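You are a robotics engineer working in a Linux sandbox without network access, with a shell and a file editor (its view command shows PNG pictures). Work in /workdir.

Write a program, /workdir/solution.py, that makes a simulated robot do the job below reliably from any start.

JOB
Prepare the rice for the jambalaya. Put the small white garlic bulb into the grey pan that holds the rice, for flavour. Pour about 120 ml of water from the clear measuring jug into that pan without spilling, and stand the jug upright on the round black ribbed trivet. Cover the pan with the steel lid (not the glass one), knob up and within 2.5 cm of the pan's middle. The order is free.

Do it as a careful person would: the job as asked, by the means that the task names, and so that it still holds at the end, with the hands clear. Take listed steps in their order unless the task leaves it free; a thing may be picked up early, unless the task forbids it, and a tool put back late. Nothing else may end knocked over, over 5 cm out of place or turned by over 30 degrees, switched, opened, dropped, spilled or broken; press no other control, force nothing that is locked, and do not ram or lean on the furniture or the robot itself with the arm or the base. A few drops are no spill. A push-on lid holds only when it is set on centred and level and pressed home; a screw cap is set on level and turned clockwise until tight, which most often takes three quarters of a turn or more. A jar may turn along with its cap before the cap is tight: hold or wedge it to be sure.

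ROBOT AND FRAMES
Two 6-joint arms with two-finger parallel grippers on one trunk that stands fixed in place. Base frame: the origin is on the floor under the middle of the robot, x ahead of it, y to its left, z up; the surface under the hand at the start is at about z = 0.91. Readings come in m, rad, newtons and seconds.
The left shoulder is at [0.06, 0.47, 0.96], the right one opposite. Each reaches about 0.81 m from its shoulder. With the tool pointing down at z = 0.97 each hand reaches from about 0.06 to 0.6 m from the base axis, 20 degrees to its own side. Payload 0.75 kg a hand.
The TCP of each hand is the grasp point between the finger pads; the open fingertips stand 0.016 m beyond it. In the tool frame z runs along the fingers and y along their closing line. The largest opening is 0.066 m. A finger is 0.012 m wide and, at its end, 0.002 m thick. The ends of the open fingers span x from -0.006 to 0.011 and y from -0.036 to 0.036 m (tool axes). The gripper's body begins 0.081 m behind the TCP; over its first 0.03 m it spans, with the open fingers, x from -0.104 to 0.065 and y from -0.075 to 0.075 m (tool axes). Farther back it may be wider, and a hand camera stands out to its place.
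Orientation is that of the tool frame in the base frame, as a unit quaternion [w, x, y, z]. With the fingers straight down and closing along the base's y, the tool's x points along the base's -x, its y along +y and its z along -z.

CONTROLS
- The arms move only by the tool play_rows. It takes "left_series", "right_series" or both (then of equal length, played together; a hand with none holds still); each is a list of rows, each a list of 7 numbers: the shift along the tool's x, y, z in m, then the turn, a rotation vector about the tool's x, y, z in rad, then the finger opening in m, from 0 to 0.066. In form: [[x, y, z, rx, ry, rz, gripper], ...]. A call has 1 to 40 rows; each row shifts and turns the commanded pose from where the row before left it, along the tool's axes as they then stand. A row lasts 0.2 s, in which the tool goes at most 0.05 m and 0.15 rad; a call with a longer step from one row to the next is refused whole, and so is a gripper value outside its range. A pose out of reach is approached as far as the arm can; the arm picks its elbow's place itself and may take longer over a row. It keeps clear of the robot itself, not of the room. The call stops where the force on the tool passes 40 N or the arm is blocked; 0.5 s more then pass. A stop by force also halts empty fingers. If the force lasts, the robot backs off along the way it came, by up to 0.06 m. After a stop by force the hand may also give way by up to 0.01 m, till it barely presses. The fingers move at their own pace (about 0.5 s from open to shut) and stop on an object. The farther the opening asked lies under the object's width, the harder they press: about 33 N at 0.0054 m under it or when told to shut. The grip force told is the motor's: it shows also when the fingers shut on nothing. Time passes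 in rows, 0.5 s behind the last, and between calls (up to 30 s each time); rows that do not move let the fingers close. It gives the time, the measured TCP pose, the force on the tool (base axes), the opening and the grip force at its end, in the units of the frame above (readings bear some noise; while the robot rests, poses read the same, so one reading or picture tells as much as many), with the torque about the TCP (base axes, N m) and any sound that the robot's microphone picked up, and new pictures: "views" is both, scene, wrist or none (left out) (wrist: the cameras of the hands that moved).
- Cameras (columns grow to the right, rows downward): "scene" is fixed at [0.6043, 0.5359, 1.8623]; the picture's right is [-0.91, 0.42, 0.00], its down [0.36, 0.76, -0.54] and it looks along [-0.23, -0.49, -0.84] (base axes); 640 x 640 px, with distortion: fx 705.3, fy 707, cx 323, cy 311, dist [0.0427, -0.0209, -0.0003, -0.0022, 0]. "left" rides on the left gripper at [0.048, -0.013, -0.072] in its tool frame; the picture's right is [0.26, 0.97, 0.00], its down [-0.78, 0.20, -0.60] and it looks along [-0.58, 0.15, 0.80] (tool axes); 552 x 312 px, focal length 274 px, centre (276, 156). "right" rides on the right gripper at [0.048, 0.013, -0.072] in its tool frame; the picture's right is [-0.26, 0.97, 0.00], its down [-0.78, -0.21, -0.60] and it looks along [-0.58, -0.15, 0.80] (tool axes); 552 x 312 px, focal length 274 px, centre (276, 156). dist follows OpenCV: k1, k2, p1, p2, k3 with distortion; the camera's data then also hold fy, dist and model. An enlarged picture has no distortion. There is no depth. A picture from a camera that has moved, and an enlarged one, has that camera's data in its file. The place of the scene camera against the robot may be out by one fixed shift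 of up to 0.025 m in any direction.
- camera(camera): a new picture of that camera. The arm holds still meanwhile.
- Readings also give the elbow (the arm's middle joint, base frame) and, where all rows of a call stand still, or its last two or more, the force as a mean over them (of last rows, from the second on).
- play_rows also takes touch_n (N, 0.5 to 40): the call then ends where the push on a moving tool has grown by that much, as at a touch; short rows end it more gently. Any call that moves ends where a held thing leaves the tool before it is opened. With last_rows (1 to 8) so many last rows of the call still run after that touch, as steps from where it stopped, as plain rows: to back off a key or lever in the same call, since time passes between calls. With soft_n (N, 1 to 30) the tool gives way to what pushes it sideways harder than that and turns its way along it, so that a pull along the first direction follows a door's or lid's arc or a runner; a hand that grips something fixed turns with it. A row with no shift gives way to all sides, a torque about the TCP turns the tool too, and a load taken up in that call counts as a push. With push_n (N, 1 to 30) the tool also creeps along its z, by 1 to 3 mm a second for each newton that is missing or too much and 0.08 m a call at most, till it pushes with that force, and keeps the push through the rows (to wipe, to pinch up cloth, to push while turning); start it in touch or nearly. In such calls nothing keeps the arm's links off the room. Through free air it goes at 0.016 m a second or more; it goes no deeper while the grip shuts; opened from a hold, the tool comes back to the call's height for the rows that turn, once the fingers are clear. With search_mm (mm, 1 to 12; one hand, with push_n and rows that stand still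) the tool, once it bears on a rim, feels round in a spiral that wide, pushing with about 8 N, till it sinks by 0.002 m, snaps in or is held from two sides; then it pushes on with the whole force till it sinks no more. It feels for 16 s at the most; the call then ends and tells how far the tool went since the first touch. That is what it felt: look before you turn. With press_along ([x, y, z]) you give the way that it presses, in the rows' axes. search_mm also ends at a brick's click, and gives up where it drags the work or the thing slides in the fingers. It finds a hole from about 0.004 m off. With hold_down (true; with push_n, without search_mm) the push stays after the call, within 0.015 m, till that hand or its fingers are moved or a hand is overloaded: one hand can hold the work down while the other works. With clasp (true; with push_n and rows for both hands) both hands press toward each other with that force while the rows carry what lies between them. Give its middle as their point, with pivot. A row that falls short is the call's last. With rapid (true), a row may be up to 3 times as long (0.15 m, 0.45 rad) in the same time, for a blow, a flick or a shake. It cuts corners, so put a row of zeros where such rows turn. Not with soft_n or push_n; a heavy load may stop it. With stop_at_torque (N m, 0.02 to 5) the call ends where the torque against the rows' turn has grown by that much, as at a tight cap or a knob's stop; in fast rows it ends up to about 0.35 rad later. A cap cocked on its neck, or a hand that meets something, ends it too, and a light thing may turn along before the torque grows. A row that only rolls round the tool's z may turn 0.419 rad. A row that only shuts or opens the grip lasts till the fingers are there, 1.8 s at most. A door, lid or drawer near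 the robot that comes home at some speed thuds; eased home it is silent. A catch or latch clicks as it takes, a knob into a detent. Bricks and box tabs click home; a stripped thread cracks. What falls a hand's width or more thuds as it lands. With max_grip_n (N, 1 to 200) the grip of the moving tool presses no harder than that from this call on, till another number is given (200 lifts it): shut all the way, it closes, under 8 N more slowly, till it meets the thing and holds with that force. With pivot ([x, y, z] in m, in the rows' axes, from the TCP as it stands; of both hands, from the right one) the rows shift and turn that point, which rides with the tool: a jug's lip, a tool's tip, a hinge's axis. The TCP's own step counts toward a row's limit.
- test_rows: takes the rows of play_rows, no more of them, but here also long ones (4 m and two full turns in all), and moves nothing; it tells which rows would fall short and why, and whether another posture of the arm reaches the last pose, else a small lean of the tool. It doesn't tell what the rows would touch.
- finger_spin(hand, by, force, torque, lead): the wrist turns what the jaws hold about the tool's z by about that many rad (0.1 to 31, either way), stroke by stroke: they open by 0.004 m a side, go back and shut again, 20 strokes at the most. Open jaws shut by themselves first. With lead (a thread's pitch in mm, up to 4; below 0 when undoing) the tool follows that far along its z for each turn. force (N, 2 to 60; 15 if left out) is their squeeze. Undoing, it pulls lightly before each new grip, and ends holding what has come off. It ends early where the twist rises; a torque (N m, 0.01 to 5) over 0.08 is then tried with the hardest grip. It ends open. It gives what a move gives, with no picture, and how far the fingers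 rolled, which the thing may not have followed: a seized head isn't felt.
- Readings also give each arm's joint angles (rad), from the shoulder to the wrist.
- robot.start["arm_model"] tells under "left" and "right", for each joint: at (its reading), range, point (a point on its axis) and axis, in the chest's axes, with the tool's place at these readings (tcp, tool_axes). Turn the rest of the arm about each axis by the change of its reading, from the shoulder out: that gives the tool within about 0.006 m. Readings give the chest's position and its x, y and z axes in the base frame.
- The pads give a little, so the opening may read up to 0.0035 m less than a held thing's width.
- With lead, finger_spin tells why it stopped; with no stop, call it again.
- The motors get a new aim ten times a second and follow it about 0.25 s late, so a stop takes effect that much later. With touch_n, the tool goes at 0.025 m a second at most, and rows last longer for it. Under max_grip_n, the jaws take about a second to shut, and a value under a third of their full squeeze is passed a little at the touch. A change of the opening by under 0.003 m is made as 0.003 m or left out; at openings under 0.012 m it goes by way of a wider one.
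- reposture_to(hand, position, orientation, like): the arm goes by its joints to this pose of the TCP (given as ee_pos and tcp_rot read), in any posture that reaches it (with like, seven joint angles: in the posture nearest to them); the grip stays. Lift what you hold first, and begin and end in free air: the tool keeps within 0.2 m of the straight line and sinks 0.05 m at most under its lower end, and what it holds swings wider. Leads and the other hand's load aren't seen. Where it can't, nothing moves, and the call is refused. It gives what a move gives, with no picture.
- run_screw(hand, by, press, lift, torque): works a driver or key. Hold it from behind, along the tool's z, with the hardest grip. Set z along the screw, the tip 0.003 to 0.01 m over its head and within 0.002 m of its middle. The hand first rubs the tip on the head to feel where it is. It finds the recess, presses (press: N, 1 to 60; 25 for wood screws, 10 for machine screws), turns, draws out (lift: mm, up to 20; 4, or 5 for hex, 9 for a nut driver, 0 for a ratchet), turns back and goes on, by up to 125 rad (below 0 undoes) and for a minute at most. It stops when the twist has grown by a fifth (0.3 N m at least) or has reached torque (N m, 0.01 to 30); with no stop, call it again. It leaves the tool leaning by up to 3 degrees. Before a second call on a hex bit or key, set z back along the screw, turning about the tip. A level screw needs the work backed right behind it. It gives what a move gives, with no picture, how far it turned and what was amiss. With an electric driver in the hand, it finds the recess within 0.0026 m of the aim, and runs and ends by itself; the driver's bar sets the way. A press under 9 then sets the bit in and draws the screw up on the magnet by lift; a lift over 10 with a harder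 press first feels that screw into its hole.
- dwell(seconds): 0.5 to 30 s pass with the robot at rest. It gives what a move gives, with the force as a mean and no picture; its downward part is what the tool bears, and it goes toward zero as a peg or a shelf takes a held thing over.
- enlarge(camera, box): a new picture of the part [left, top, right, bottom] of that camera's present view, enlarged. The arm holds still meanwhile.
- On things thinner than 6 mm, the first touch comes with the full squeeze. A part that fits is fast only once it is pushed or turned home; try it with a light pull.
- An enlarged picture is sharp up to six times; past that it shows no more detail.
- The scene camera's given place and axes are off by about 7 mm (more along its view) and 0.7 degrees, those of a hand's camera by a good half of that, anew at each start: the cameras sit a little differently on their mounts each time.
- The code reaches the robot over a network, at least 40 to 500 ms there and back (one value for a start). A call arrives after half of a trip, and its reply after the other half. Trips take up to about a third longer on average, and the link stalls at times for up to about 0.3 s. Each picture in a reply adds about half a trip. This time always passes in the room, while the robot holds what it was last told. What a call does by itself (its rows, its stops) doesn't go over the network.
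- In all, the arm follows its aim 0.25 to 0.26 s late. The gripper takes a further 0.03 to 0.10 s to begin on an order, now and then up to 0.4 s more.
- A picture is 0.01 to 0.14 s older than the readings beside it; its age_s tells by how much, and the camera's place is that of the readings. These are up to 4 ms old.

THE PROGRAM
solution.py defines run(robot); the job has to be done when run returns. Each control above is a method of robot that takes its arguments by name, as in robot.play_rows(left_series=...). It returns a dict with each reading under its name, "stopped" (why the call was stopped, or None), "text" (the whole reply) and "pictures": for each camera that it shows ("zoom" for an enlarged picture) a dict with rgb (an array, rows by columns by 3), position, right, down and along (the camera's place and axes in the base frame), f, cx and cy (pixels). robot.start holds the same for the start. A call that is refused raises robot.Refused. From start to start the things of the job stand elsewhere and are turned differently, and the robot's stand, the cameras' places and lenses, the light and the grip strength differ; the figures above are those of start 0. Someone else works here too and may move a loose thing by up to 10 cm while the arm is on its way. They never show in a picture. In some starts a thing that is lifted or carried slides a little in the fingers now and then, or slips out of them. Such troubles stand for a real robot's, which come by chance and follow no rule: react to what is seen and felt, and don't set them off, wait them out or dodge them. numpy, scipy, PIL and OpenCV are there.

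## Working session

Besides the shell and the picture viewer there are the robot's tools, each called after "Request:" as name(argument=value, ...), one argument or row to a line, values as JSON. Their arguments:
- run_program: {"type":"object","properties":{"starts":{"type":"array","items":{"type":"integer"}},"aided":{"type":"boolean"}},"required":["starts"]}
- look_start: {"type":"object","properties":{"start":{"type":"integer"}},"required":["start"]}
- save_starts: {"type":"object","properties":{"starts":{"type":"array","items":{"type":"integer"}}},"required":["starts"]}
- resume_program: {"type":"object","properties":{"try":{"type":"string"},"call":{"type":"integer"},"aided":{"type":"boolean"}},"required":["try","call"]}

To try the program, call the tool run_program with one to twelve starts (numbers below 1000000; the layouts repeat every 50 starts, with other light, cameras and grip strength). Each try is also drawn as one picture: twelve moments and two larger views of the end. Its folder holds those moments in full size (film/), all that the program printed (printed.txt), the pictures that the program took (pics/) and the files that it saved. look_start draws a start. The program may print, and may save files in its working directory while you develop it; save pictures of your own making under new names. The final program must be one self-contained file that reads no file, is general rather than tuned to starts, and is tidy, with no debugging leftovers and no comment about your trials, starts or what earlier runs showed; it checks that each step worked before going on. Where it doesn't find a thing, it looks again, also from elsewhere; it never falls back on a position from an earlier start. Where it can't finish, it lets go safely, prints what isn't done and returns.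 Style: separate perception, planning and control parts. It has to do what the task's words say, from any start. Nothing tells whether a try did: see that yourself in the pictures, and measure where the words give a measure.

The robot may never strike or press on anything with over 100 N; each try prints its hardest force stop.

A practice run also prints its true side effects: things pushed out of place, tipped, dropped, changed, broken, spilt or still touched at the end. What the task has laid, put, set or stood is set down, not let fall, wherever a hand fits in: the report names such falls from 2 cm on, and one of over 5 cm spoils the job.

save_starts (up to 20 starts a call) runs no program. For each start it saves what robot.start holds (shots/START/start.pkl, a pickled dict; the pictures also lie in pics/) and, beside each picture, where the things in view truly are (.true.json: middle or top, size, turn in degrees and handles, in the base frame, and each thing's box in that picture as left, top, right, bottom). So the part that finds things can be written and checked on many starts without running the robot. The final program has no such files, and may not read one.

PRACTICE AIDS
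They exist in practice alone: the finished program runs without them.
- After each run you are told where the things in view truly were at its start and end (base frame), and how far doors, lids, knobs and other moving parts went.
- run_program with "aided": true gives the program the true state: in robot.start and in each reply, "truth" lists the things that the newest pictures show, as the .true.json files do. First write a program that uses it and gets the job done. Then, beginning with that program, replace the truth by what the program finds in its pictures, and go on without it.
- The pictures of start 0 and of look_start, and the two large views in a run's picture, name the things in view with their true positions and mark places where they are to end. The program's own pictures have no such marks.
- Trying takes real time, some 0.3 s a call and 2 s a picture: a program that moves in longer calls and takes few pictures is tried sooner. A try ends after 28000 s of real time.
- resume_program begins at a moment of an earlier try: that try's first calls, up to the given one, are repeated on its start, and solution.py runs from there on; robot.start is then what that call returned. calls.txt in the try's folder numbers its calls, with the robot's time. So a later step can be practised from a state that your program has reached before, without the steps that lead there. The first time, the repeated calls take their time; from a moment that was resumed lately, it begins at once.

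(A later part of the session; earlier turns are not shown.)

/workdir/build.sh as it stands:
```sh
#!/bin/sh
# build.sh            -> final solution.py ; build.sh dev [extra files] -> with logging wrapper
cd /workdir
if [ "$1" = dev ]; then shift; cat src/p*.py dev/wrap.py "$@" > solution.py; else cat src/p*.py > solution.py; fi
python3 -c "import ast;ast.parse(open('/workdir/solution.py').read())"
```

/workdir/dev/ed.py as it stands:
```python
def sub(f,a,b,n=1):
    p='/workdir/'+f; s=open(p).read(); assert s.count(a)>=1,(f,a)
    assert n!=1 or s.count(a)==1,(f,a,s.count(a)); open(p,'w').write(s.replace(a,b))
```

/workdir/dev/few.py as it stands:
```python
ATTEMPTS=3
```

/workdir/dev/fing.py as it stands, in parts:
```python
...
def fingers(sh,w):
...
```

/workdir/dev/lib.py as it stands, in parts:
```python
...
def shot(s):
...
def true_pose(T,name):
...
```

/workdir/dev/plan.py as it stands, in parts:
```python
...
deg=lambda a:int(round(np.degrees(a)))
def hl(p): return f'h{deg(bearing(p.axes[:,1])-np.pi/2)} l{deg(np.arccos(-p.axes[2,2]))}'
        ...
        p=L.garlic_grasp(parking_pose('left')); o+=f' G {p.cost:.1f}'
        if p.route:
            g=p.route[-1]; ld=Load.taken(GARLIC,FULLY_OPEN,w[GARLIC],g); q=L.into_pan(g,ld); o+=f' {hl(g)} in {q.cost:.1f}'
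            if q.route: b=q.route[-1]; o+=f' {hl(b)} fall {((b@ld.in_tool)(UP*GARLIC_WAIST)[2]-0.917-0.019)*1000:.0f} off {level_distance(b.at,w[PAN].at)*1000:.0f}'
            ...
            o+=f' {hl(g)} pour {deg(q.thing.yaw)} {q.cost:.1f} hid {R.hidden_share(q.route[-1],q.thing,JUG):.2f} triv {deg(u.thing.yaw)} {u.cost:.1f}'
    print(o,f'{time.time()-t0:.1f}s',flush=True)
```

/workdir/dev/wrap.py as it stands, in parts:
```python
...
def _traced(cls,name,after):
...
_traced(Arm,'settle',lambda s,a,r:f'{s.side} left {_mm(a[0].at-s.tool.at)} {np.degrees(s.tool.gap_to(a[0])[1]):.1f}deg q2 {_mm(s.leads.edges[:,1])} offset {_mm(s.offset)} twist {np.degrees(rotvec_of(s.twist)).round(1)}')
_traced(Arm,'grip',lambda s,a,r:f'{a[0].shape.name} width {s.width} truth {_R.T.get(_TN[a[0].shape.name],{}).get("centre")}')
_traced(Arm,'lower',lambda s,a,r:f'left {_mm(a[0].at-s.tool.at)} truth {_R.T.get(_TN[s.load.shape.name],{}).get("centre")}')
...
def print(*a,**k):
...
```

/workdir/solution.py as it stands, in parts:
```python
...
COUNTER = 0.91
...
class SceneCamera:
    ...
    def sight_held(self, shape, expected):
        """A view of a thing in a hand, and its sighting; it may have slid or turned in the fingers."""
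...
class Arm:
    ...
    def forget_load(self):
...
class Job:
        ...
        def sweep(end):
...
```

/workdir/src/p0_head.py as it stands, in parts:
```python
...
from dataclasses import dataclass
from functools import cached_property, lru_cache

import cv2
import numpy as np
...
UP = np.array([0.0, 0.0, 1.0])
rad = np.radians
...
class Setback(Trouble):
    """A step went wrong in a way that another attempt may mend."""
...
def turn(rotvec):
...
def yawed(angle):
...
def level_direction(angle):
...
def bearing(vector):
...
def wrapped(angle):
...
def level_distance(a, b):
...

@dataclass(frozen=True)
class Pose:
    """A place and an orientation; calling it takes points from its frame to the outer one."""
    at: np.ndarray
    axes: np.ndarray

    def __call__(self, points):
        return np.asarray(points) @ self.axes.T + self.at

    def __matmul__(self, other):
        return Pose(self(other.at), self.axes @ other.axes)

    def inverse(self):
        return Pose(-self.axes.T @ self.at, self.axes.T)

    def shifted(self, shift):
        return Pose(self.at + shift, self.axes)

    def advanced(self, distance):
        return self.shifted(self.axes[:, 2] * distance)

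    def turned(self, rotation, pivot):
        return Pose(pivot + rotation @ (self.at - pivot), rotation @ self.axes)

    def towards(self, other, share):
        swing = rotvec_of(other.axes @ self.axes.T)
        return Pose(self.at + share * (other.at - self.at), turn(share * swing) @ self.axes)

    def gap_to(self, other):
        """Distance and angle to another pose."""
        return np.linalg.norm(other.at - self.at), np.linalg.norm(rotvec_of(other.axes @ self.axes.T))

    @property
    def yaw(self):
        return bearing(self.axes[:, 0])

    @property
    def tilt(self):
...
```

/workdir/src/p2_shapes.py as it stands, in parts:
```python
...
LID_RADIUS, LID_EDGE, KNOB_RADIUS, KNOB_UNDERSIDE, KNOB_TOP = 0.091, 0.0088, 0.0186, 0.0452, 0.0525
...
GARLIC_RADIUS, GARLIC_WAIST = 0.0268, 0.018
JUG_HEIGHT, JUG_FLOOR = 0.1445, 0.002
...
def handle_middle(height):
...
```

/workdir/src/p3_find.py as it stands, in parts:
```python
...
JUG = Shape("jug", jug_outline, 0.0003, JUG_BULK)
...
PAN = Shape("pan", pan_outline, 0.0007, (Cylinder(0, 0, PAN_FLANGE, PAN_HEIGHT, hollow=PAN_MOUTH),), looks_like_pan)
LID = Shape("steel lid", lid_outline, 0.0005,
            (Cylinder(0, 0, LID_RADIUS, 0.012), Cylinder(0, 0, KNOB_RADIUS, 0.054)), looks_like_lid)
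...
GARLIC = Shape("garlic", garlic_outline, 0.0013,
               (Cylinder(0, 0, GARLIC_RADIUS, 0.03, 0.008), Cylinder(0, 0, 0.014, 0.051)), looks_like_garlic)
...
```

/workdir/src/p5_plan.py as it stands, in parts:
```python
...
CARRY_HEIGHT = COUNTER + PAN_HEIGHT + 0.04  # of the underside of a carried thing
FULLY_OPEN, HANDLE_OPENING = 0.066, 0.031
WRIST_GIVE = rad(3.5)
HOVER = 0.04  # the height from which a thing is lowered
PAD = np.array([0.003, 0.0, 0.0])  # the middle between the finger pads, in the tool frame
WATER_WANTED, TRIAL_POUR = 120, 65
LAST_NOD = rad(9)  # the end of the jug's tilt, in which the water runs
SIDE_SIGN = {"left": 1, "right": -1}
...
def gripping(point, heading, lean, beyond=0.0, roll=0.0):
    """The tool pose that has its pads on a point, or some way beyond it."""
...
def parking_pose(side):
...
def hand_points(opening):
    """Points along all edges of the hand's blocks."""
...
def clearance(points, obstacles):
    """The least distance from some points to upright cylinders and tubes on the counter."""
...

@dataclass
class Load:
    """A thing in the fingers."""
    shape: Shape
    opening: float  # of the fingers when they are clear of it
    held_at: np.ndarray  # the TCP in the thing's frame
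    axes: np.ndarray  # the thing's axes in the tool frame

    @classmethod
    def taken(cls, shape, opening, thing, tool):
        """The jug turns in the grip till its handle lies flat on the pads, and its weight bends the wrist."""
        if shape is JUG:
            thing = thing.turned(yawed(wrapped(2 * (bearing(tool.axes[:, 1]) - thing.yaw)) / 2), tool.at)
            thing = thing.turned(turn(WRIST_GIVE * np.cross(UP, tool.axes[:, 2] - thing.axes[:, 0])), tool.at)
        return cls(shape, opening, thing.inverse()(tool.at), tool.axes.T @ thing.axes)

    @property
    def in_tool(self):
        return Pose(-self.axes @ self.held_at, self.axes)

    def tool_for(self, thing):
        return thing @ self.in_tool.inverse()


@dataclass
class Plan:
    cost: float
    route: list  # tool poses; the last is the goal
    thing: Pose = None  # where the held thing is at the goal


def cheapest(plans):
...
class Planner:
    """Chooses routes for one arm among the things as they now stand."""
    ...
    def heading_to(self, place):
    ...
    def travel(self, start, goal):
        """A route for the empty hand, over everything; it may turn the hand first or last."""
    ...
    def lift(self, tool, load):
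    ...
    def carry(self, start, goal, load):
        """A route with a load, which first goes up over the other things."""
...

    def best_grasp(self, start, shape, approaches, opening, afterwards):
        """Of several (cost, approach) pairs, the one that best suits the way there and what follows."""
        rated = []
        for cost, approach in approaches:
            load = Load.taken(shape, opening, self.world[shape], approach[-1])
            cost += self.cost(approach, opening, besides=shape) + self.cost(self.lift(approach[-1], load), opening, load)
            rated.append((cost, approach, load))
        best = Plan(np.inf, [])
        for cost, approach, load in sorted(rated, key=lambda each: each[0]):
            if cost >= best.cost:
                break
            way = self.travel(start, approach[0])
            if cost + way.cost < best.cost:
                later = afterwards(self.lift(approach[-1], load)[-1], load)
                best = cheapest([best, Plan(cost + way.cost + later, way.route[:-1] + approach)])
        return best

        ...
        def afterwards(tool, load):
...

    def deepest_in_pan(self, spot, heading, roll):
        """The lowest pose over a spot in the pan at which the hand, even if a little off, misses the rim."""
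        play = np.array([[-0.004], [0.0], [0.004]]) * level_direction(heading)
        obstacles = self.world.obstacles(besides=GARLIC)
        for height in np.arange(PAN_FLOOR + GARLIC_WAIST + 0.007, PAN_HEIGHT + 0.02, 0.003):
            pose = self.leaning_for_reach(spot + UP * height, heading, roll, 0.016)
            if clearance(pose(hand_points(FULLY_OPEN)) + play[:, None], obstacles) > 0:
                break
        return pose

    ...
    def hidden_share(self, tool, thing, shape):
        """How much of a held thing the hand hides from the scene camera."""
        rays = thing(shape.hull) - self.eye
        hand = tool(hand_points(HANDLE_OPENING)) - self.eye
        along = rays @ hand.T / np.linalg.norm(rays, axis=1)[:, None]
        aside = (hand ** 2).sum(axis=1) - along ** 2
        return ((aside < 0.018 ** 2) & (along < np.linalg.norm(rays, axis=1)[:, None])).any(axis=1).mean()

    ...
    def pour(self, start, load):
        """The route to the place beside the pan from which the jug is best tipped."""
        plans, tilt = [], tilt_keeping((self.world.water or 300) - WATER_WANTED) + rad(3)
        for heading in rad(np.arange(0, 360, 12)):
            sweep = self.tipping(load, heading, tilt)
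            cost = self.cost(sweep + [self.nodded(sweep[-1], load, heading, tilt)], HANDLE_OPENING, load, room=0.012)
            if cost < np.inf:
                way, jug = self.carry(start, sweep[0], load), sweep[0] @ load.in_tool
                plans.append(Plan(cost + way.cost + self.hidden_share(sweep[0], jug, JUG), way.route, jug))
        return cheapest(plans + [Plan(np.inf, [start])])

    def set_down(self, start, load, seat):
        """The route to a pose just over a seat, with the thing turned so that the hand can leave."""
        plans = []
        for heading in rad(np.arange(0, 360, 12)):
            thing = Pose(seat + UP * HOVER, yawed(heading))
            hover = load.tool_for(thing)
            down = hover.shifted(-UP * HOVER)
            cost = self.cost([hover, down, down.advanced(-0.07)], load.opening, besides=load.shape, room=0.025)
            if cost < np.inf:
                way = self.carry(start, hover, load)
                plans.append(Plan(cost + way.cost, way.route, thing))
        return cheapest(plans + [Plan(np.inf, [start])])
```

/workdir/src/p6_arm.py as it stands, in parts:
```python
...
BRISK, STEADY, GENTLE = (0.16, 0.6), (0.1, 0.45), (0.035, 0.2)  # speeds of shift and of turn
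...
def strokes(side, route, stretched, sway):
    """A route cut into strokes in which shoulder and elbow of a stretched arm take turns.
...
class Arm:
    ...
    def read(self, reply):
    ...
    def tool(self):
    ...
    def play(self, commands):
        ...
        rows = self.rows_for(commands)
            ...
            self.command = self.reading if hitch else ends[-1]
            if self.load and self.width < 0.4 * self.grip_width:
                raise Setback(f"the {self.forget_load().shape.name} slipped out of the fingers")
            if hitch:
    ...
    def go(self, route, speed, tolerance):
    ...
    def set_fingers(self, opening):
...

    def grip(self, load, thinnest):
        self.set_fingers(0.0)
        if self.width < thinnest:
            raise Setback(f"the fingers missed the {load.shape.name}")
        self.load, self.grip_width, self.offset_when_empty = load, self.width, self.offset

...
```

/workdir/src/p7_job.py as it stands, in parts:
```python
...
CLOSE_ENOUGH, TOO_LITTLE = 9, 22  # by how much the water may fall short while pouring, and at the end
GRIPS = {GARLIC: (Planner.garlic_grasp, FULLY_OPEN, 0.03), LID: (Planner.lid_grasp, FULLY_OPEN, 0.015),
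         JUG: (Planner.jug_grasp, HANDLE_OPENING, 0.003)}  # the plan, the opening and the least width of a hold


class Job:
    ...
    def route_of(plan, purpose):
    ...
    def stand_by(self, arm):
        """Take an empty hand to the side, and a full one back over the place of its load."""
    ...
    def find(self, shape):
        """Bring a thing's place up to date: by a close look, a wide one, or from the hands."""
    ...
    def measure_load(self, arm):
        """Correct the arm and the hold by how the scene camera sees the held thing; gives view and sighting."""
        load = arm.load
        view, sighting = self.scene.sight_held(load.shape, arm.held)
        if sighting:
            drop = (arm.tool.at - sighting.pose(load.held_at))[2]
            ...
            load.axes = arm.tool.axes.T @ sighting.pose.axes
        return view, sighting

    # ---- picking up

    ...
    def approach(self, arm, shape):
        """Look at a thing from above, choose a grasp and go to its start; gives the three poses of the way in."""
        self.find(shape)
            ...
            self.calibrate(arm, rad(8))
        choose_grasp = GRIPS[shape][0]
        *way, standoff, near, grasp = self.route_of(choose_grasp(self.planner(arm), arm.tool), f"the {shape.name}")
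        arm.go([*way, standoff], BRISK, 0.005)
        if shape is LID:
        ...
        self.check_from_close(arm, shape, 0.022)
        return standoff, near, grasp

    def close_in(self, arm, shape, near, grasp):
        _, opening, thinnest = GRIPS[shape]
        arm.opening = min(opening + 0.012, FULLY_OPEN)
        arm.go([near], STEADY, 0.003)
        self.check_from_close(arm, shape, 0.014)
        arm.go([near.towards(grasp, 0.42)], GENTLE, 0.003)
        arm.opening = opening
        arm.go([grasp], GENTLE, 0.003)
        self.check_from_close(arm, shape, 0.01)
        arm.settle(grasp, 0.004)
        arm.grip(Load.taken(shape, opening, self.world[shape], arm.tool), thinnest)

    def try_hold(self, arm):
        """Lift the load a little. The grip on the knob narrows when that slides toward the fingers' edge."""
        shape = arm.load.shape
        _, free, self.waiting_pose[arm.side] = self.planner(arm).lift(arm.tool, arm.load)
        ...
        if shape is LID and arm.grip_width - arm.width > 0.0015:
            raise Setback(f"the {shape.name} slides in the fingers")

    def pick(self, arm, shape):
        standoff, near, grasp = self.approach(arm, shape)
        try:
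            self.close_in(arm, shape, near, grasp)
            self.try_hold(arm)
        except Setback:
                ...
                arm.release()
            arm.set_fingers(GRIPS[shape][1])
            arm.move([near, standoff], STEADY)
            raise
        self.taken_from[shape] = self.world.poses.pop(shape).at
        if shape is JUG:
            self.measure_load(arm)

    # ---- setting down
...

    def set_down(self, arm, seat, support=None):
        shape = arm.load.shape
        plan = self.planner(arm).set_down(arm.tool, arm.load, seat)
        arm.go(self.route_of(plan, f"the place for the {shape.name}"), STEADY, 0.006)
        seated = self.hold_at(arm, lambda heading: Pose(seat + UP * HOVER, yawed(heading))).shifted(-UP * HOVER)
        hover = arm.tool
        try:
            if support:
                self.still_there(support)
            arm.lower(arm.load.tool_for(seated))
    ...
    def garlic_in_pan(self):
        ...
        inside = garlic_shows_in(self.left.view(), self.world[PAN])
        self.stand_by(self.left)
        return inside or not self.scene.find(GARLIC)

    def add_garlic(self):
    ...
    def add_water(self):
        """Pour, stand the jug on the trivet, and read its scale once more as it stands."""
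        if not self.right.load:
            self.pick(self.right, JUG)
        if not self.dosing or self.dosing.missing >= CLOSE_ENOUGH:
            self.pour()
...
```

```bash
cd /workdir && cat > /tmp/t.py <<'EOF'
__name__='x'
exec(open('/workdir/dev/plan.py').read())
A={}
for s in range(50):
    d,T=shot(s); j=true_pose(T,'measuring jug').at
    for n,t in T.items(): A.setdefault(n,[]).append([*t['centre'][:2],t.get('size',[0])[0],level_distance(t['centre'],j)])
for n,a in A.items(): a=np.array(a); print(n,len(a),a.min(0).round(2),a.max(0).round(2))
for s in (7,10,11,21,27,30,31,36,24,48):
    d,T=shot(s); print(s,{n[:6]:np.round(t['centre'][:2],2).tolist() for n,t in T.items() if n in N or 'jar' in n},T['measuring jug']['yaw'])
EOF
python /tmp/t.py; grep -n "rim\|wall" dev/e*.py | head
```

```text
garlic bulb 50 [0.31 0.07 0.06 0.29] [0.53 0.36 0.06 0.58]
rice pan 50 [ 0.37 -0.1   0.19  0.2 ] [0.6  0.13 0.19 0.37]
measuring jug 50 [ 0.34 -0.36  0.17  0.01] [ 0.5  -0.09  0.17  0.01]
trivet 50 [ 0.56 -0.37  0.12  0.18] [ 0.69 -0.14  0.12  0.26]
steel lid 50 [0.46 0.07 0.18 0.4 ] [0.74 0.42 0.18 0.7 ]
lid 49 [ 0.41 -0.6   0.04  0.24] [ 0.51 -0.5   0.04  0.43]
oregano jar 49 [ 0.44 -0.58  0.04  0.23] [ 0.54 -0.43  0.04  0.38]
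paprika jar 47 [ 0.41 -0.65  0.04  0.29] [ 0.51 -0.5   0.04  0.44]
salt shaker 35 [ 0.43 -0.72  0.04  0.36] [ 0.53 -0.57  0.04  0.5 ]
pepper mill 49 [ 0.38 -0.8   0.06  0.43] [ 0.48 -0.65  0.06  0.59]
onion 12 [0.4  0.79 0.07 1.08] [0.4  0.84 0.07 1.19]
hot sauce bottle 31 [ 0.4  -0.85  0.05  0.53] [ 0.45 -0.75  0.05  0.69]
glass lid 10 [ 0.66 -0.57  0.23  0.43] [ 0.66 -0.52  0.23  0.53]
7 {'garlic': [0.49, 0.27], 'rice p': [0.42, 0.06], 'measur': [0.37, -0.27], 'trivet': [0.57, -0.19], 'steel ': [0.72, 0.28], 'paprik': [0.41, -0.55], 'oregan': [0.44, -0.48]} -82.0
10 {'garlic': [0.43, 0.29], 'rice p': [0.52, 0.01], 'measur': [0.35, -0.29], 'trivet': [0.57, -0.28], 'steel ': [0.66, 0.35], 'oregan': [0.44, -0.53], 'paprik': [0.41, -0.6]} -85.0
11 {'garlic': [0.48, 0.16], 'rice p': [0.54, -0.02], 'measur': [0.48, -0.3], 'trivet': [0.68, -0.35], 'steel ': [0.65, 0.31], 'paprik': [0.51, -0.6], 'oregan': [0.54, -0.53]} -1.0
21 {'garlic': [0.39, 0.17], 'rice p': [0.38, 0.01], 'measur': [0.36, -0.24], 'trivet': [0.57, -0.23], 'steel ': [0.46, 0.32], 'oregan': [0.44, -0.53], 'paprik': [0.41, -0.6]} -76.0
27 {'garlic': [0.47, 0.26], 'rice p': [0.6, 0.01], 'measur': [0.5, -0.24], 'trivet': [0.69, -0.24], 'steel ': [0.66, 0.27], 'paprik': [0.51, -0.6], 'oregan': [0.54, -0.53]} 71.0
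30 {'garlic': [0.43, 0.36], 'rice p': [0.52, 0.08], 'measur': [0.41, -0.17], 'trivet': [0.62, -0.28], 'steel ': [0.6, 0.33], 'paprik': [0.46, -0.55], 'oregan': [0.49, -0.48]} 149.0
31 {'garlic': [0.4, 0.25], 'rice p': [0.49, -0.06], 'measur': [0.4, -0.3], 'trivet': [0.58, -0.29], 'steel ': [0.7, 0.23], 'oregan': [0.44, -0.58]} -82.0
36 {'garlic': [0.46, 0.18], 'rice p': [0.46, -0.04], 'measur': [0.36, -0.28], 'trivet': [0.59, -0.29], 'steel ': [0.69, 0.22], 'oregan': [0.44, -0.58], 'paprik': [0.41, -0.65]} 47.0
24 {'garlic': [0.39, 0.19], 'rice p': [0.41, -0.03], 'measur': [0.34, -0.3], 'trivet': [0.58, -0.32], 'steel ': [0.57, 0.29], 'oregan': [0.44, -0.58], 'paprik': [0.41, -0.65]} -100.0
48 {'garlic': [0.4, 0.31], 'rice p': [0.55, 0.05], 'measur': [0.38, -0.27], 'trivet': [0.59, -0.19], 'steel ': [0.62, 0.38], 'paprik': [0.41, -0.55], 'oregan': [0.44, -0.48]} -3.0
```

View /workdir/shots/11/pics/000_scene.png

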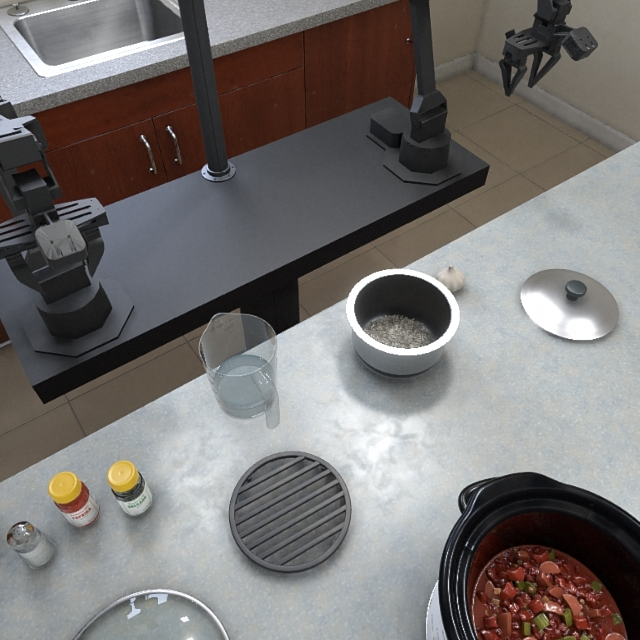

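```bash
cd /workdir && python - <<'EOF'
exec(open('dev/ed.py').read())
f='src/p5_plan.py'
s=open(f).read(); a=s.index('@dataclass\nclass Load:'); b=s.index('    @property\n    def in_tool')
s=s[:a]+'''@dataclass(frozen=True)
class Grip:
    """A way to hold a thing."""
    shape: Shape
    opening: float  # of the fingers when they are clear of it
    thinnest: float  # the least width of a hold; the jug's wall is too thin to be felt


AROUND_GARLIC, BY_KNOB = Grip(GARLIC, FULLY_OPEN, 0.03), Grip(LID, FULLY_OPEN, 0.015)
BY_HANDLE, BY_RIM = Grip(JUG, 0.031, 0.003), Grip(JUG, 0.036, -np.inf)


@dataclass
class Load:
    """A thing in the fingers."""
    grip: Grip
    held_at: np.ndarray  # the TCP in the thing's frame
    axes: np.ndarray  # the thing's axes in the tool frame

    @classmethod
    def taken(cls, grip, thing, tool):
        """The jug turns in the grip till its handle lies flat on the pads, and its weight bends the wrist."""
        if grip is BY_HANDLE:
            thing = thing.turned(yawed(wrapped(2 * (bearing(tool.axes[:, 1]) - thing.yaw)) / 2), tool.at)
        if grip.shape is JUG:
            thing = thing.turned(turn(WRIST_GIVE * np.cross(UP, thing.at - tool.advanced(-0.1).at)), tool.at)
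        return cls(grip, thing.inverse()(tool.at), tool.axes.T @ thing.axes)

    @property
    def shape(self):
        return self.grip.shape

    @property
    def opening(self):
        return self.grip.opening

'''+s[b:]
open(f,'w').write(s)
sub(f,"WRIST_GIVE = rad(3.5)","WRIST_GIVE = rad(35)  # under the jug, for each metre of lever")
sub(f,"FULLY_OPEN, HANDLE_OPENING = 0.066, 0.031","FULLY_OPEN = 0.066")
sub(f,'''    thing: Pose = None  # where the held thing is at the goal
''','''    grip: Grip = None  # that is to be taken at the goal
''')
s=open(f).read(); a=s.index('    def best_grasp('); b=s.index('    def deepest_in_pan')
s=s[:a]+'''    def grasp_cost(self, grip, thing, approach):
        """The cost of the way in and of the lift, with the load that it gives."""
        load = Load.taken(grip, thing, approach[-1])
        cost = self.cost(approach, grip.opening, besides=grip.shape)
        return cost + self.cost(self.lift(approach[-1], load), grip.opening, load), load

    def best_grasp(self, start, grip, approaches, afterwards):
        """Of several (cost, approach) pairs, the one that best suits the way there and what follows."""
        rated = []
        for bias, approach in approaches:
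            cost, load = self.grasp_cost(grip, self.world[grip.shape], approach)
            rated.append((bias + cost, approach, load))
        best = Plan(np.inf, [])
        for cost, approach, load in sorted(rated, key=lambda each: each[0]):
            if cost >= best.cost:
                break
            way = self.travel(start, approach[0])
            if cost + way.cost < best.cost:
                later = afterwards(self.lift(approach[-1], load)[-1], load)
                best = cheapest([best, Plan(cost + way.cost + later, way.route[:-1] + approach, grip)])
        return best

    def approaches_from_above(self, point, leans, beyond):
        for lean in rad(leans):
            for swing in rad([0, -20, 20, -40, 40, -65, 65]):
                grasp = gripping(point, self.heading_to(point) + swing, lean, beyond(lean))
                yield 0.3 * lean + 0.1 * abs(swing), [grasp.advanced(-0.11), grasp.advanced(-0.04), grasp]

    @staticmethod
    def approaches_to_handle(jug, swings=(6, 11, 16), leans=(57, 63, 69, 76, 83)):
        """The fingers swoop in from the side, to close on the flat faces of the handle."""
        point = jug(handle_middle(0.096))
        for side, swing, lean in product((1, -1), rad(swings), rad(leans)):
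            heading = jug.yaw + side * (np.pi / 2 + swing)
            grasp = gripping(point, heading, lean, 0.006)
            yield (abs(lean - rad(67)) + 3 * abs(swing - rad(11)),
                   [gripping(point, heading, lean - rad(28), -0.125), grasp.advanced(-0.045), grasp])

    @staticmethod
    def approaches_to_rim(jug):
        """The fingers come down astride the jug's wall, clear of spout and handle."""
        for angle, side, lean in product(rad([55, 90, 125, -55, -90, -125]), (1, -1), rad([4, 25])):
            outward = level_direction(jug.yaw + angle)
            point = jug.at + 0.058 * outward + UP * (JUG_HEIGHT - 0.018)
            grasp = gripping(point, bearing(outward) + side * np.pi / 2, lean)
            grasp = grasp.turned(turn(0.067 * np.cross(UP, outward)), point)
            yield lean, [grasp.shifted(UP * 0.075), grasp.shifted(UP * 0.045), grasp]

    def garlic_grasp(self, start):
        waist = self.world[GARLIC](UP * GARLIC_WAIST)
        approaches = self.approaches_from_above(waist, [10, 25, 40, 55], lambda lean: -0.007)
        return self.best_grasp(start, AROUND_GARLIC, approaches, lambda tool, load: 0.0)

    def lid_grasp(self, start):
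        """The fingers take the knob as deep as the lid's dome lets them."""
        knob, leans = self.world[LID](UP * KNOB_UNDERSIDE), [15, 25, 35, 43, 50, 56, 62, 68]
        approaches = self.approaches_from_above(knob, leans, lambda lean: 0.007 * np.sin(lean) ** 2)
        return self.best_grasp(start, BY_KNOB, approaches,
                               lambda tool, load: self.set_down(tool, load, self.world.lid_seat).cost)

    def cost_of_watering(self, tool, load):
        pour = self.pour(tool, load)
        return pour.cost + self.set_down(pour.route[-1], load, self.world.jug_seat).cost

    def jug_grasp(self, start):
        """By the handle; or, if that is hard to get at, first by the rim, to stand the jug in a handier way."""
        jug = self.world[JUG]
        plan = self.best_grasp(start, BY_HANDLE, self.approaches_to_handle(jug), self.cost_of_watering)
        if plan.cost < AWKWARD:
            return plan
        stands = self.handy_stands(jug.at)
        by_rim = self.best_grasp(start, BY_RIM, self.approaches_to_rim(jug),
                                 lambda tool, load: 1.5 + self.restand(tool, load, stands).cost)
        return cheapest([plan, by_rim])

    def handy_stands(self, place):
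        """Ways for the jug to stand, no nearer to the counter's edge than a place, and the cost of going on from them."""
        shifts = [np.zeros(3)] + [0.06 * level_direction(angle) for angle in rad([-90, -45, 0, 45, 90])]
        obstacles, rated = self.world.obstacles(besides=JUG), []
        for shift, heading in product(shifts, rad(np.arange(0, 360, 20))):
            jug = Pose(place + shift, yawed(heading))
            if clearance(jug(JUG.hull), obstacles) > 0.03:
                for _, approach in self.approaches_to_handle(jug, [11], [67]):
                    cost, load = self.grasp_cost(BY_HANDLE, jug, approach)
                    rated.append((cost + 3 * np.linalg.norm(shift), jug, self.lift(approach[-1], load)[-1], load))
        rated = sorted((each for each in rated if each[0] < np.inf), key=lambda each: each[0])
        return [(cost + self.cost_of_watering(tool, load), jug) for cost, jug, tool, load in rated[:12]]

    def restand(self, start, load, stands):
        """The route that turns the jug, just above the counter, to the handiest of some stands."""
        held, plans = start @ load.in_tool, [Plan(np.inf, [start])]
        for cost, stand in stands:
            hover = stand.shifted(UP * HOVER)
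            route = [start] + [load.tool_for(held.towards(hover, share)) for share in np.linspace(0.2, 1, 5)]
            plans.append(Plan(cost + self.cost(route, load.opening, load) + self.cost_of_leaving(route[-1], load), route))
        return cheapest(plans)

'''+s[b:]
s=s.replace("hand_points(HANDLE_OPENING)","hand_points(BY_HANDLE.opening)").replace("tilt)], HANDLE_OPENING, load","tilt)], load.opening, load")
s=s.replace("self.hidden_share(sweep[0], jug, JUG), way.route, jug))","self.hidden_share(sweep[0], jug, JUG), way.route))")
a=s.index('    def set_down(self')
s=s[:a]+'''    def cost_of_leaving(self, hover, load):
        """The cost of lowering a load from a hovering pose and drawing the hand back."""
        down = hover.shifted(-UP * HOVER)
        return self.cost([hover, down, down.advanced(-0.07)], load.opening, besides=load.shape, room=0.025)

    def set_down(self, start, load, seat):
        """The route to a pose just over a seat, with the thing turned so that the hand can leave."""
        plans = [Plan(np.inf, [start])]
        for heading in rad(np.arange(0, 360, 12)):
            hover = load.tool_for(Pose(seat + UP * HOVER, yawed(heading)))
            cost = self.cost_of_leaving(hover, load)
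            if cost < np.inf:
                way = self.carry(start, hover, load)
                plans.append(Plan(cost + way.cost, way.route))
        return cheapest(plans)
'''
s=s.replace("WATER_WANTED, TRIAL_POUR = 120, 65\n","AWKWARD = 3.0  # a plan that costs more is worth a detour\nWATER_WANTED, TRIAL_POUR = 120, 65\n")
open(f,'w').write(s)
sub('src/p0_head.py',"from functools import cached_property, lru_cache\n","from functools import cached_property, lru_cache\nfrom itertools import product\n")

f='src/p6_arm.py'
sub(f,'''    def grip(self, load, thinnest):
        self.set_fingers(0.0)
        if self.width < thinnest:
            raise Setback(f"the fingers missed the {load.shape.name}")
''','''    def grip(self, load):
        self.set_fingers(0.0)
        if self.width < load.grip.thinnest:
            raise Setback(f"the fingers missed the {load.shape.name}")
''')
sub(f,"if self.load and self.width < 0.4 * self.grip_width:","if self.load and self.width < min(0.4 * self.grip_width, self.load.grip.thinnest):")

f='src/p7_job.py'
sub(f,'''GRIPS = {GARLIC: (Planner.garlic_grasp, FULLY_OPEN, 0.03), LID: (Planner.lid_grasp, FULLY_OPEN, 0.015),
         JUG: (Planner.jug_grasp, HANDLE_OPENING, 0.003)}  # the plan, the opening and the least width of a hold
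''','''GRASP_PLANS = {GARLIC: Planner.garlic_grasp, LID: Planner.lid_grasp, JUG: Planner.jug_grasp}
''')
sub(f,'''choose a grasp and go to its start; gives the three poses of the way in."""''','''choose a grasp and go to its start; gives the grip and the way in."""''')
sub(f,'''        choose_grasp = GRIPS[shape][0]
        *way, standoff, near, grasp = self.route_of(choose_grasp(self.planner(arm), arm.tool), f"the {shape.name}")
''','''        plan = GRASP_PLANS[shape](self.planner(arm), arm.tool)
        *way, standoff, near, grasp = self.route_of(plan, f"the {shape.name}")
''')
sub(f,"        return standoff, near, grasp\n","        return plan.grip, standoff, near, grasp\n")
sub(f,'''    def close_in(self, arm, shape, near, grasp):
        _, opening, thinnest = GRIPS[shape]
        arm.opening = min(opening + 0.012, FULLY_OPEN)
''','''    def close_in(self, arm, grip, near, grasp):
        shape = grip.shape
        arm.opening = min(grip.opening + 0.012, FULLY_OPEN)
''')
sub(f,"        arm.opening = opening\n","        arm.opening = grip.opening\n")
sub(f,"arm.grip(Load.taken(shape, opening, self.world[shape], arm.tool), thinnest)","arm.grip(Load.taken(grip, self.world[shape], arm.tool))")
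sub(f,'''        standoff, near, grasp = self.approach(arm, shape)
        try:
            self.close_in(arm, shape, near, grasp)
''','''        grip, standoff, near, grasp = self.approach(arm, shape)
        try:
            self.close_in(arm, grip, near, grasp)
''')
sub(f,"arm.set_fingers(GRIPS[shape][1])","arm.set_fingers(grip.opening)")
sub(f,'''        if shape is JUG:
            self.measure_load(arm)

''','''        if shape is JUG:
            self.measure_load(arm)

    def take_jug(self):
        """Take the jug by its handle. If the planner has it taken by the rim, that is to turn it first."""
        arm = self.right
        for _ in range(3):
            if not arm.load:
                self.pick(arm, JUG)
            if arm.load.grip is BY_HANDLE:
                return
            planner = self.planner(arm)
            route = self.route_of(planner.restand(arm.tool, arm.load, planner.handy_stands(self.taken_from[JUG])),
                                  "turn the jug")
            self.put_down(arm, route, (route[-1] @ arm.load.in_tool).at - UP * HOVER)
        raise Setback("the jug's handle is out of reach")

''')
sub(f,'''    def set_down(self, arm, seat, support=None):
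        shape = arm.load.shape
        plan = self.planner(arm).set_down(arm.tool, arm.load, seat)
        arm.go(self.route_of(plan, f"the place for the {shape.name}"), STEADY, 0.006)
''','''    def set_down(self, arm, seat, support=None):
        plan = self.planner(arm).set_down(arm.tool, arm.load, seat)
        self.put_down(arm, self.route_of(plan, f"the place for the {arm.load.shape.name}"), seat, support)

    def put_down(self, arm, route, seat, support=None):
        """Follow a route that ends over a seat, lower the load onto it and take the hand away."""
        shape = arm.load.shape
        arm.go(route, STEADY, 0.006)
''')
sub(f,'''        if not self.right.load:
            self.pick(self.right, JUG)
        if not self.dosing or''','''        self.take_jug()
        if not self.dosing or''')
sub(f,'''        self.stand_by(self.left)
        return inside or''','''        self.stand_by(self.left)
        self.find(PAN)
        return inside or''')
sub('dev/plan.py',"Load.taken(GARLIC,FULLY_OPEN,","Load.taken(AROUND_GARLIC,")
s=open('dev/plan.py').read(); a=s.index("        if p.route:\n            g=p.route[-1]; ld=Load.taken(JUG"); b=s.index("    print(o,f'{time")
s=s[:a]+'''        if p.grip is BY_HANDLE:
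            g=p.route[-1]; ld=Load.taken(BY_HANDLE,w[JUG],g); q=R.pour(g,ld); u=R.set_down(q.route[-1],ld,w.jug_seat)
            o+=f' {hl(g)} pour {deg((q.route[-1]@ld.in_tool).yaw)} {q.cost:.1f} triv {u.cost:.1f}'
        if p.grip is BY_RIM:
            g=p.route[-1]; ld=Load.taken(BY_RIM,w[JUG],g); q=R.restand(g.shifted(UP*0.04),ld,R.handy_stands(w[JUG].at)); j=(q.route[-1]@ld.in_tool).shifted(-UP*HOVER)
            o+=f' RIM {hl(g)} to {((j.at-w[JUG].at)*1000).round()} {deg(j.yaw)} {q.cost:.1f}'; w.poses[JUG]=j; p=R.jug_grasp(parking_pose('right')); o+=f' then {p.cost:.1f} {p.grip is BY_HANDLE}'
'''+s[b:]
open('dev/plan.py','w').write(s)
EOF
grep -n "HANDLE_OPENING\|GRIPS\|\.thing" src/*.py; for s in 7 10 11 21 27 30; do python dev/plan.py j $s $((s+1)); done
```

```text
7: J yaw -82 2.2 RIM h-262 l6 to [ 0.  0. -0.] -120 0.4 then 1.3 True 15.4s
10: J yaw -85 2.4 RIM h-265 l6 to [-0.  0.  0.] -140 0.6 then 1.5 True 11.7s
11: J yaw -1 3.1 RIM h34 l25 to [ 0.  0. -0.] -120 0.6 then 0.8 True 7.3s
21: J yaw -76 2.3 RIM h-256 l6 to [0. 0. 0.] -120 0.6 then 1.3 True 10.2s
27: J yaw 71 3.3 h-30 l69 pour 144 1.5 triv 1.0 6.3s
30: J yaw 149 4.1 RIM h4 l25 to [0. 0. 0.] 100 1.9 then 2.3 True 12.3s
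```

```bash
cd /workdir && python - <<'EOF'
exec(open('dev/ed.py').read())
f='src/p7_job.py'
sub(f,'''        self.taken_from[shape] = self.world.poses.pop(shape).at
        if shape is JUG:
            self.measure_load(arm)
''','''        self.taken_from[shape] = self.world.poses.pop(shape).at
''')
sub(f,'''        """Lift the load a little. The grip on the knob narrows when that slides toward the fingers' edge."""
''','''        """Lift the load a little and see that it holds. The grip on the knob narrows when that slides."""
''')
sub(f,'''            raise Setback(f"the {shape.name} slides in the fingers")
''','''            raise Setback(f"the {shape.name} slides in the fingers")
        seen = shape is JUG and self.measure_load(arm)
        if seen and seen.at[2] < COUNTER + 0.01:
            raise Setback(f"the {arm.forget_load().shape.name} did not come up with the hand")
''')
sub(f,'''        """Correct the arm and the hold by how the scene camera sees the held thing; gives view and sighting."""
        load = arm.load
        view, sighting = self.scene.sight_held(load.shape, arm.held)
''','''        """Correct the arm and the hold by how the scene camera sees the held thing; gives the pose seen."""
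        load = arm.load
        _, sighting = self.scene.sight_held(load.shape, arm.held)
''')
sub(f,"        return view, sighting\n\n    # ---- picking","        return sighting and sighting.pose\n\n    # ---- picking")
sub('dev/wrap.py',"_traced(Arm,'grip',lambda s,a,r:f'{a[0].shape.name} width","_traced(Arm,'grip',lambda s,a,r:f'{a[0].shape.name} rim={a[0].grip is BY_RIM} width")
EOF
./build.sh dev dev/few.py; python -c "import ast;ast.parse(open('/workdir/solution.py').read())"; python -m pyflakes solution.py 2>/dev/null | head
```

```text
(no output)
```

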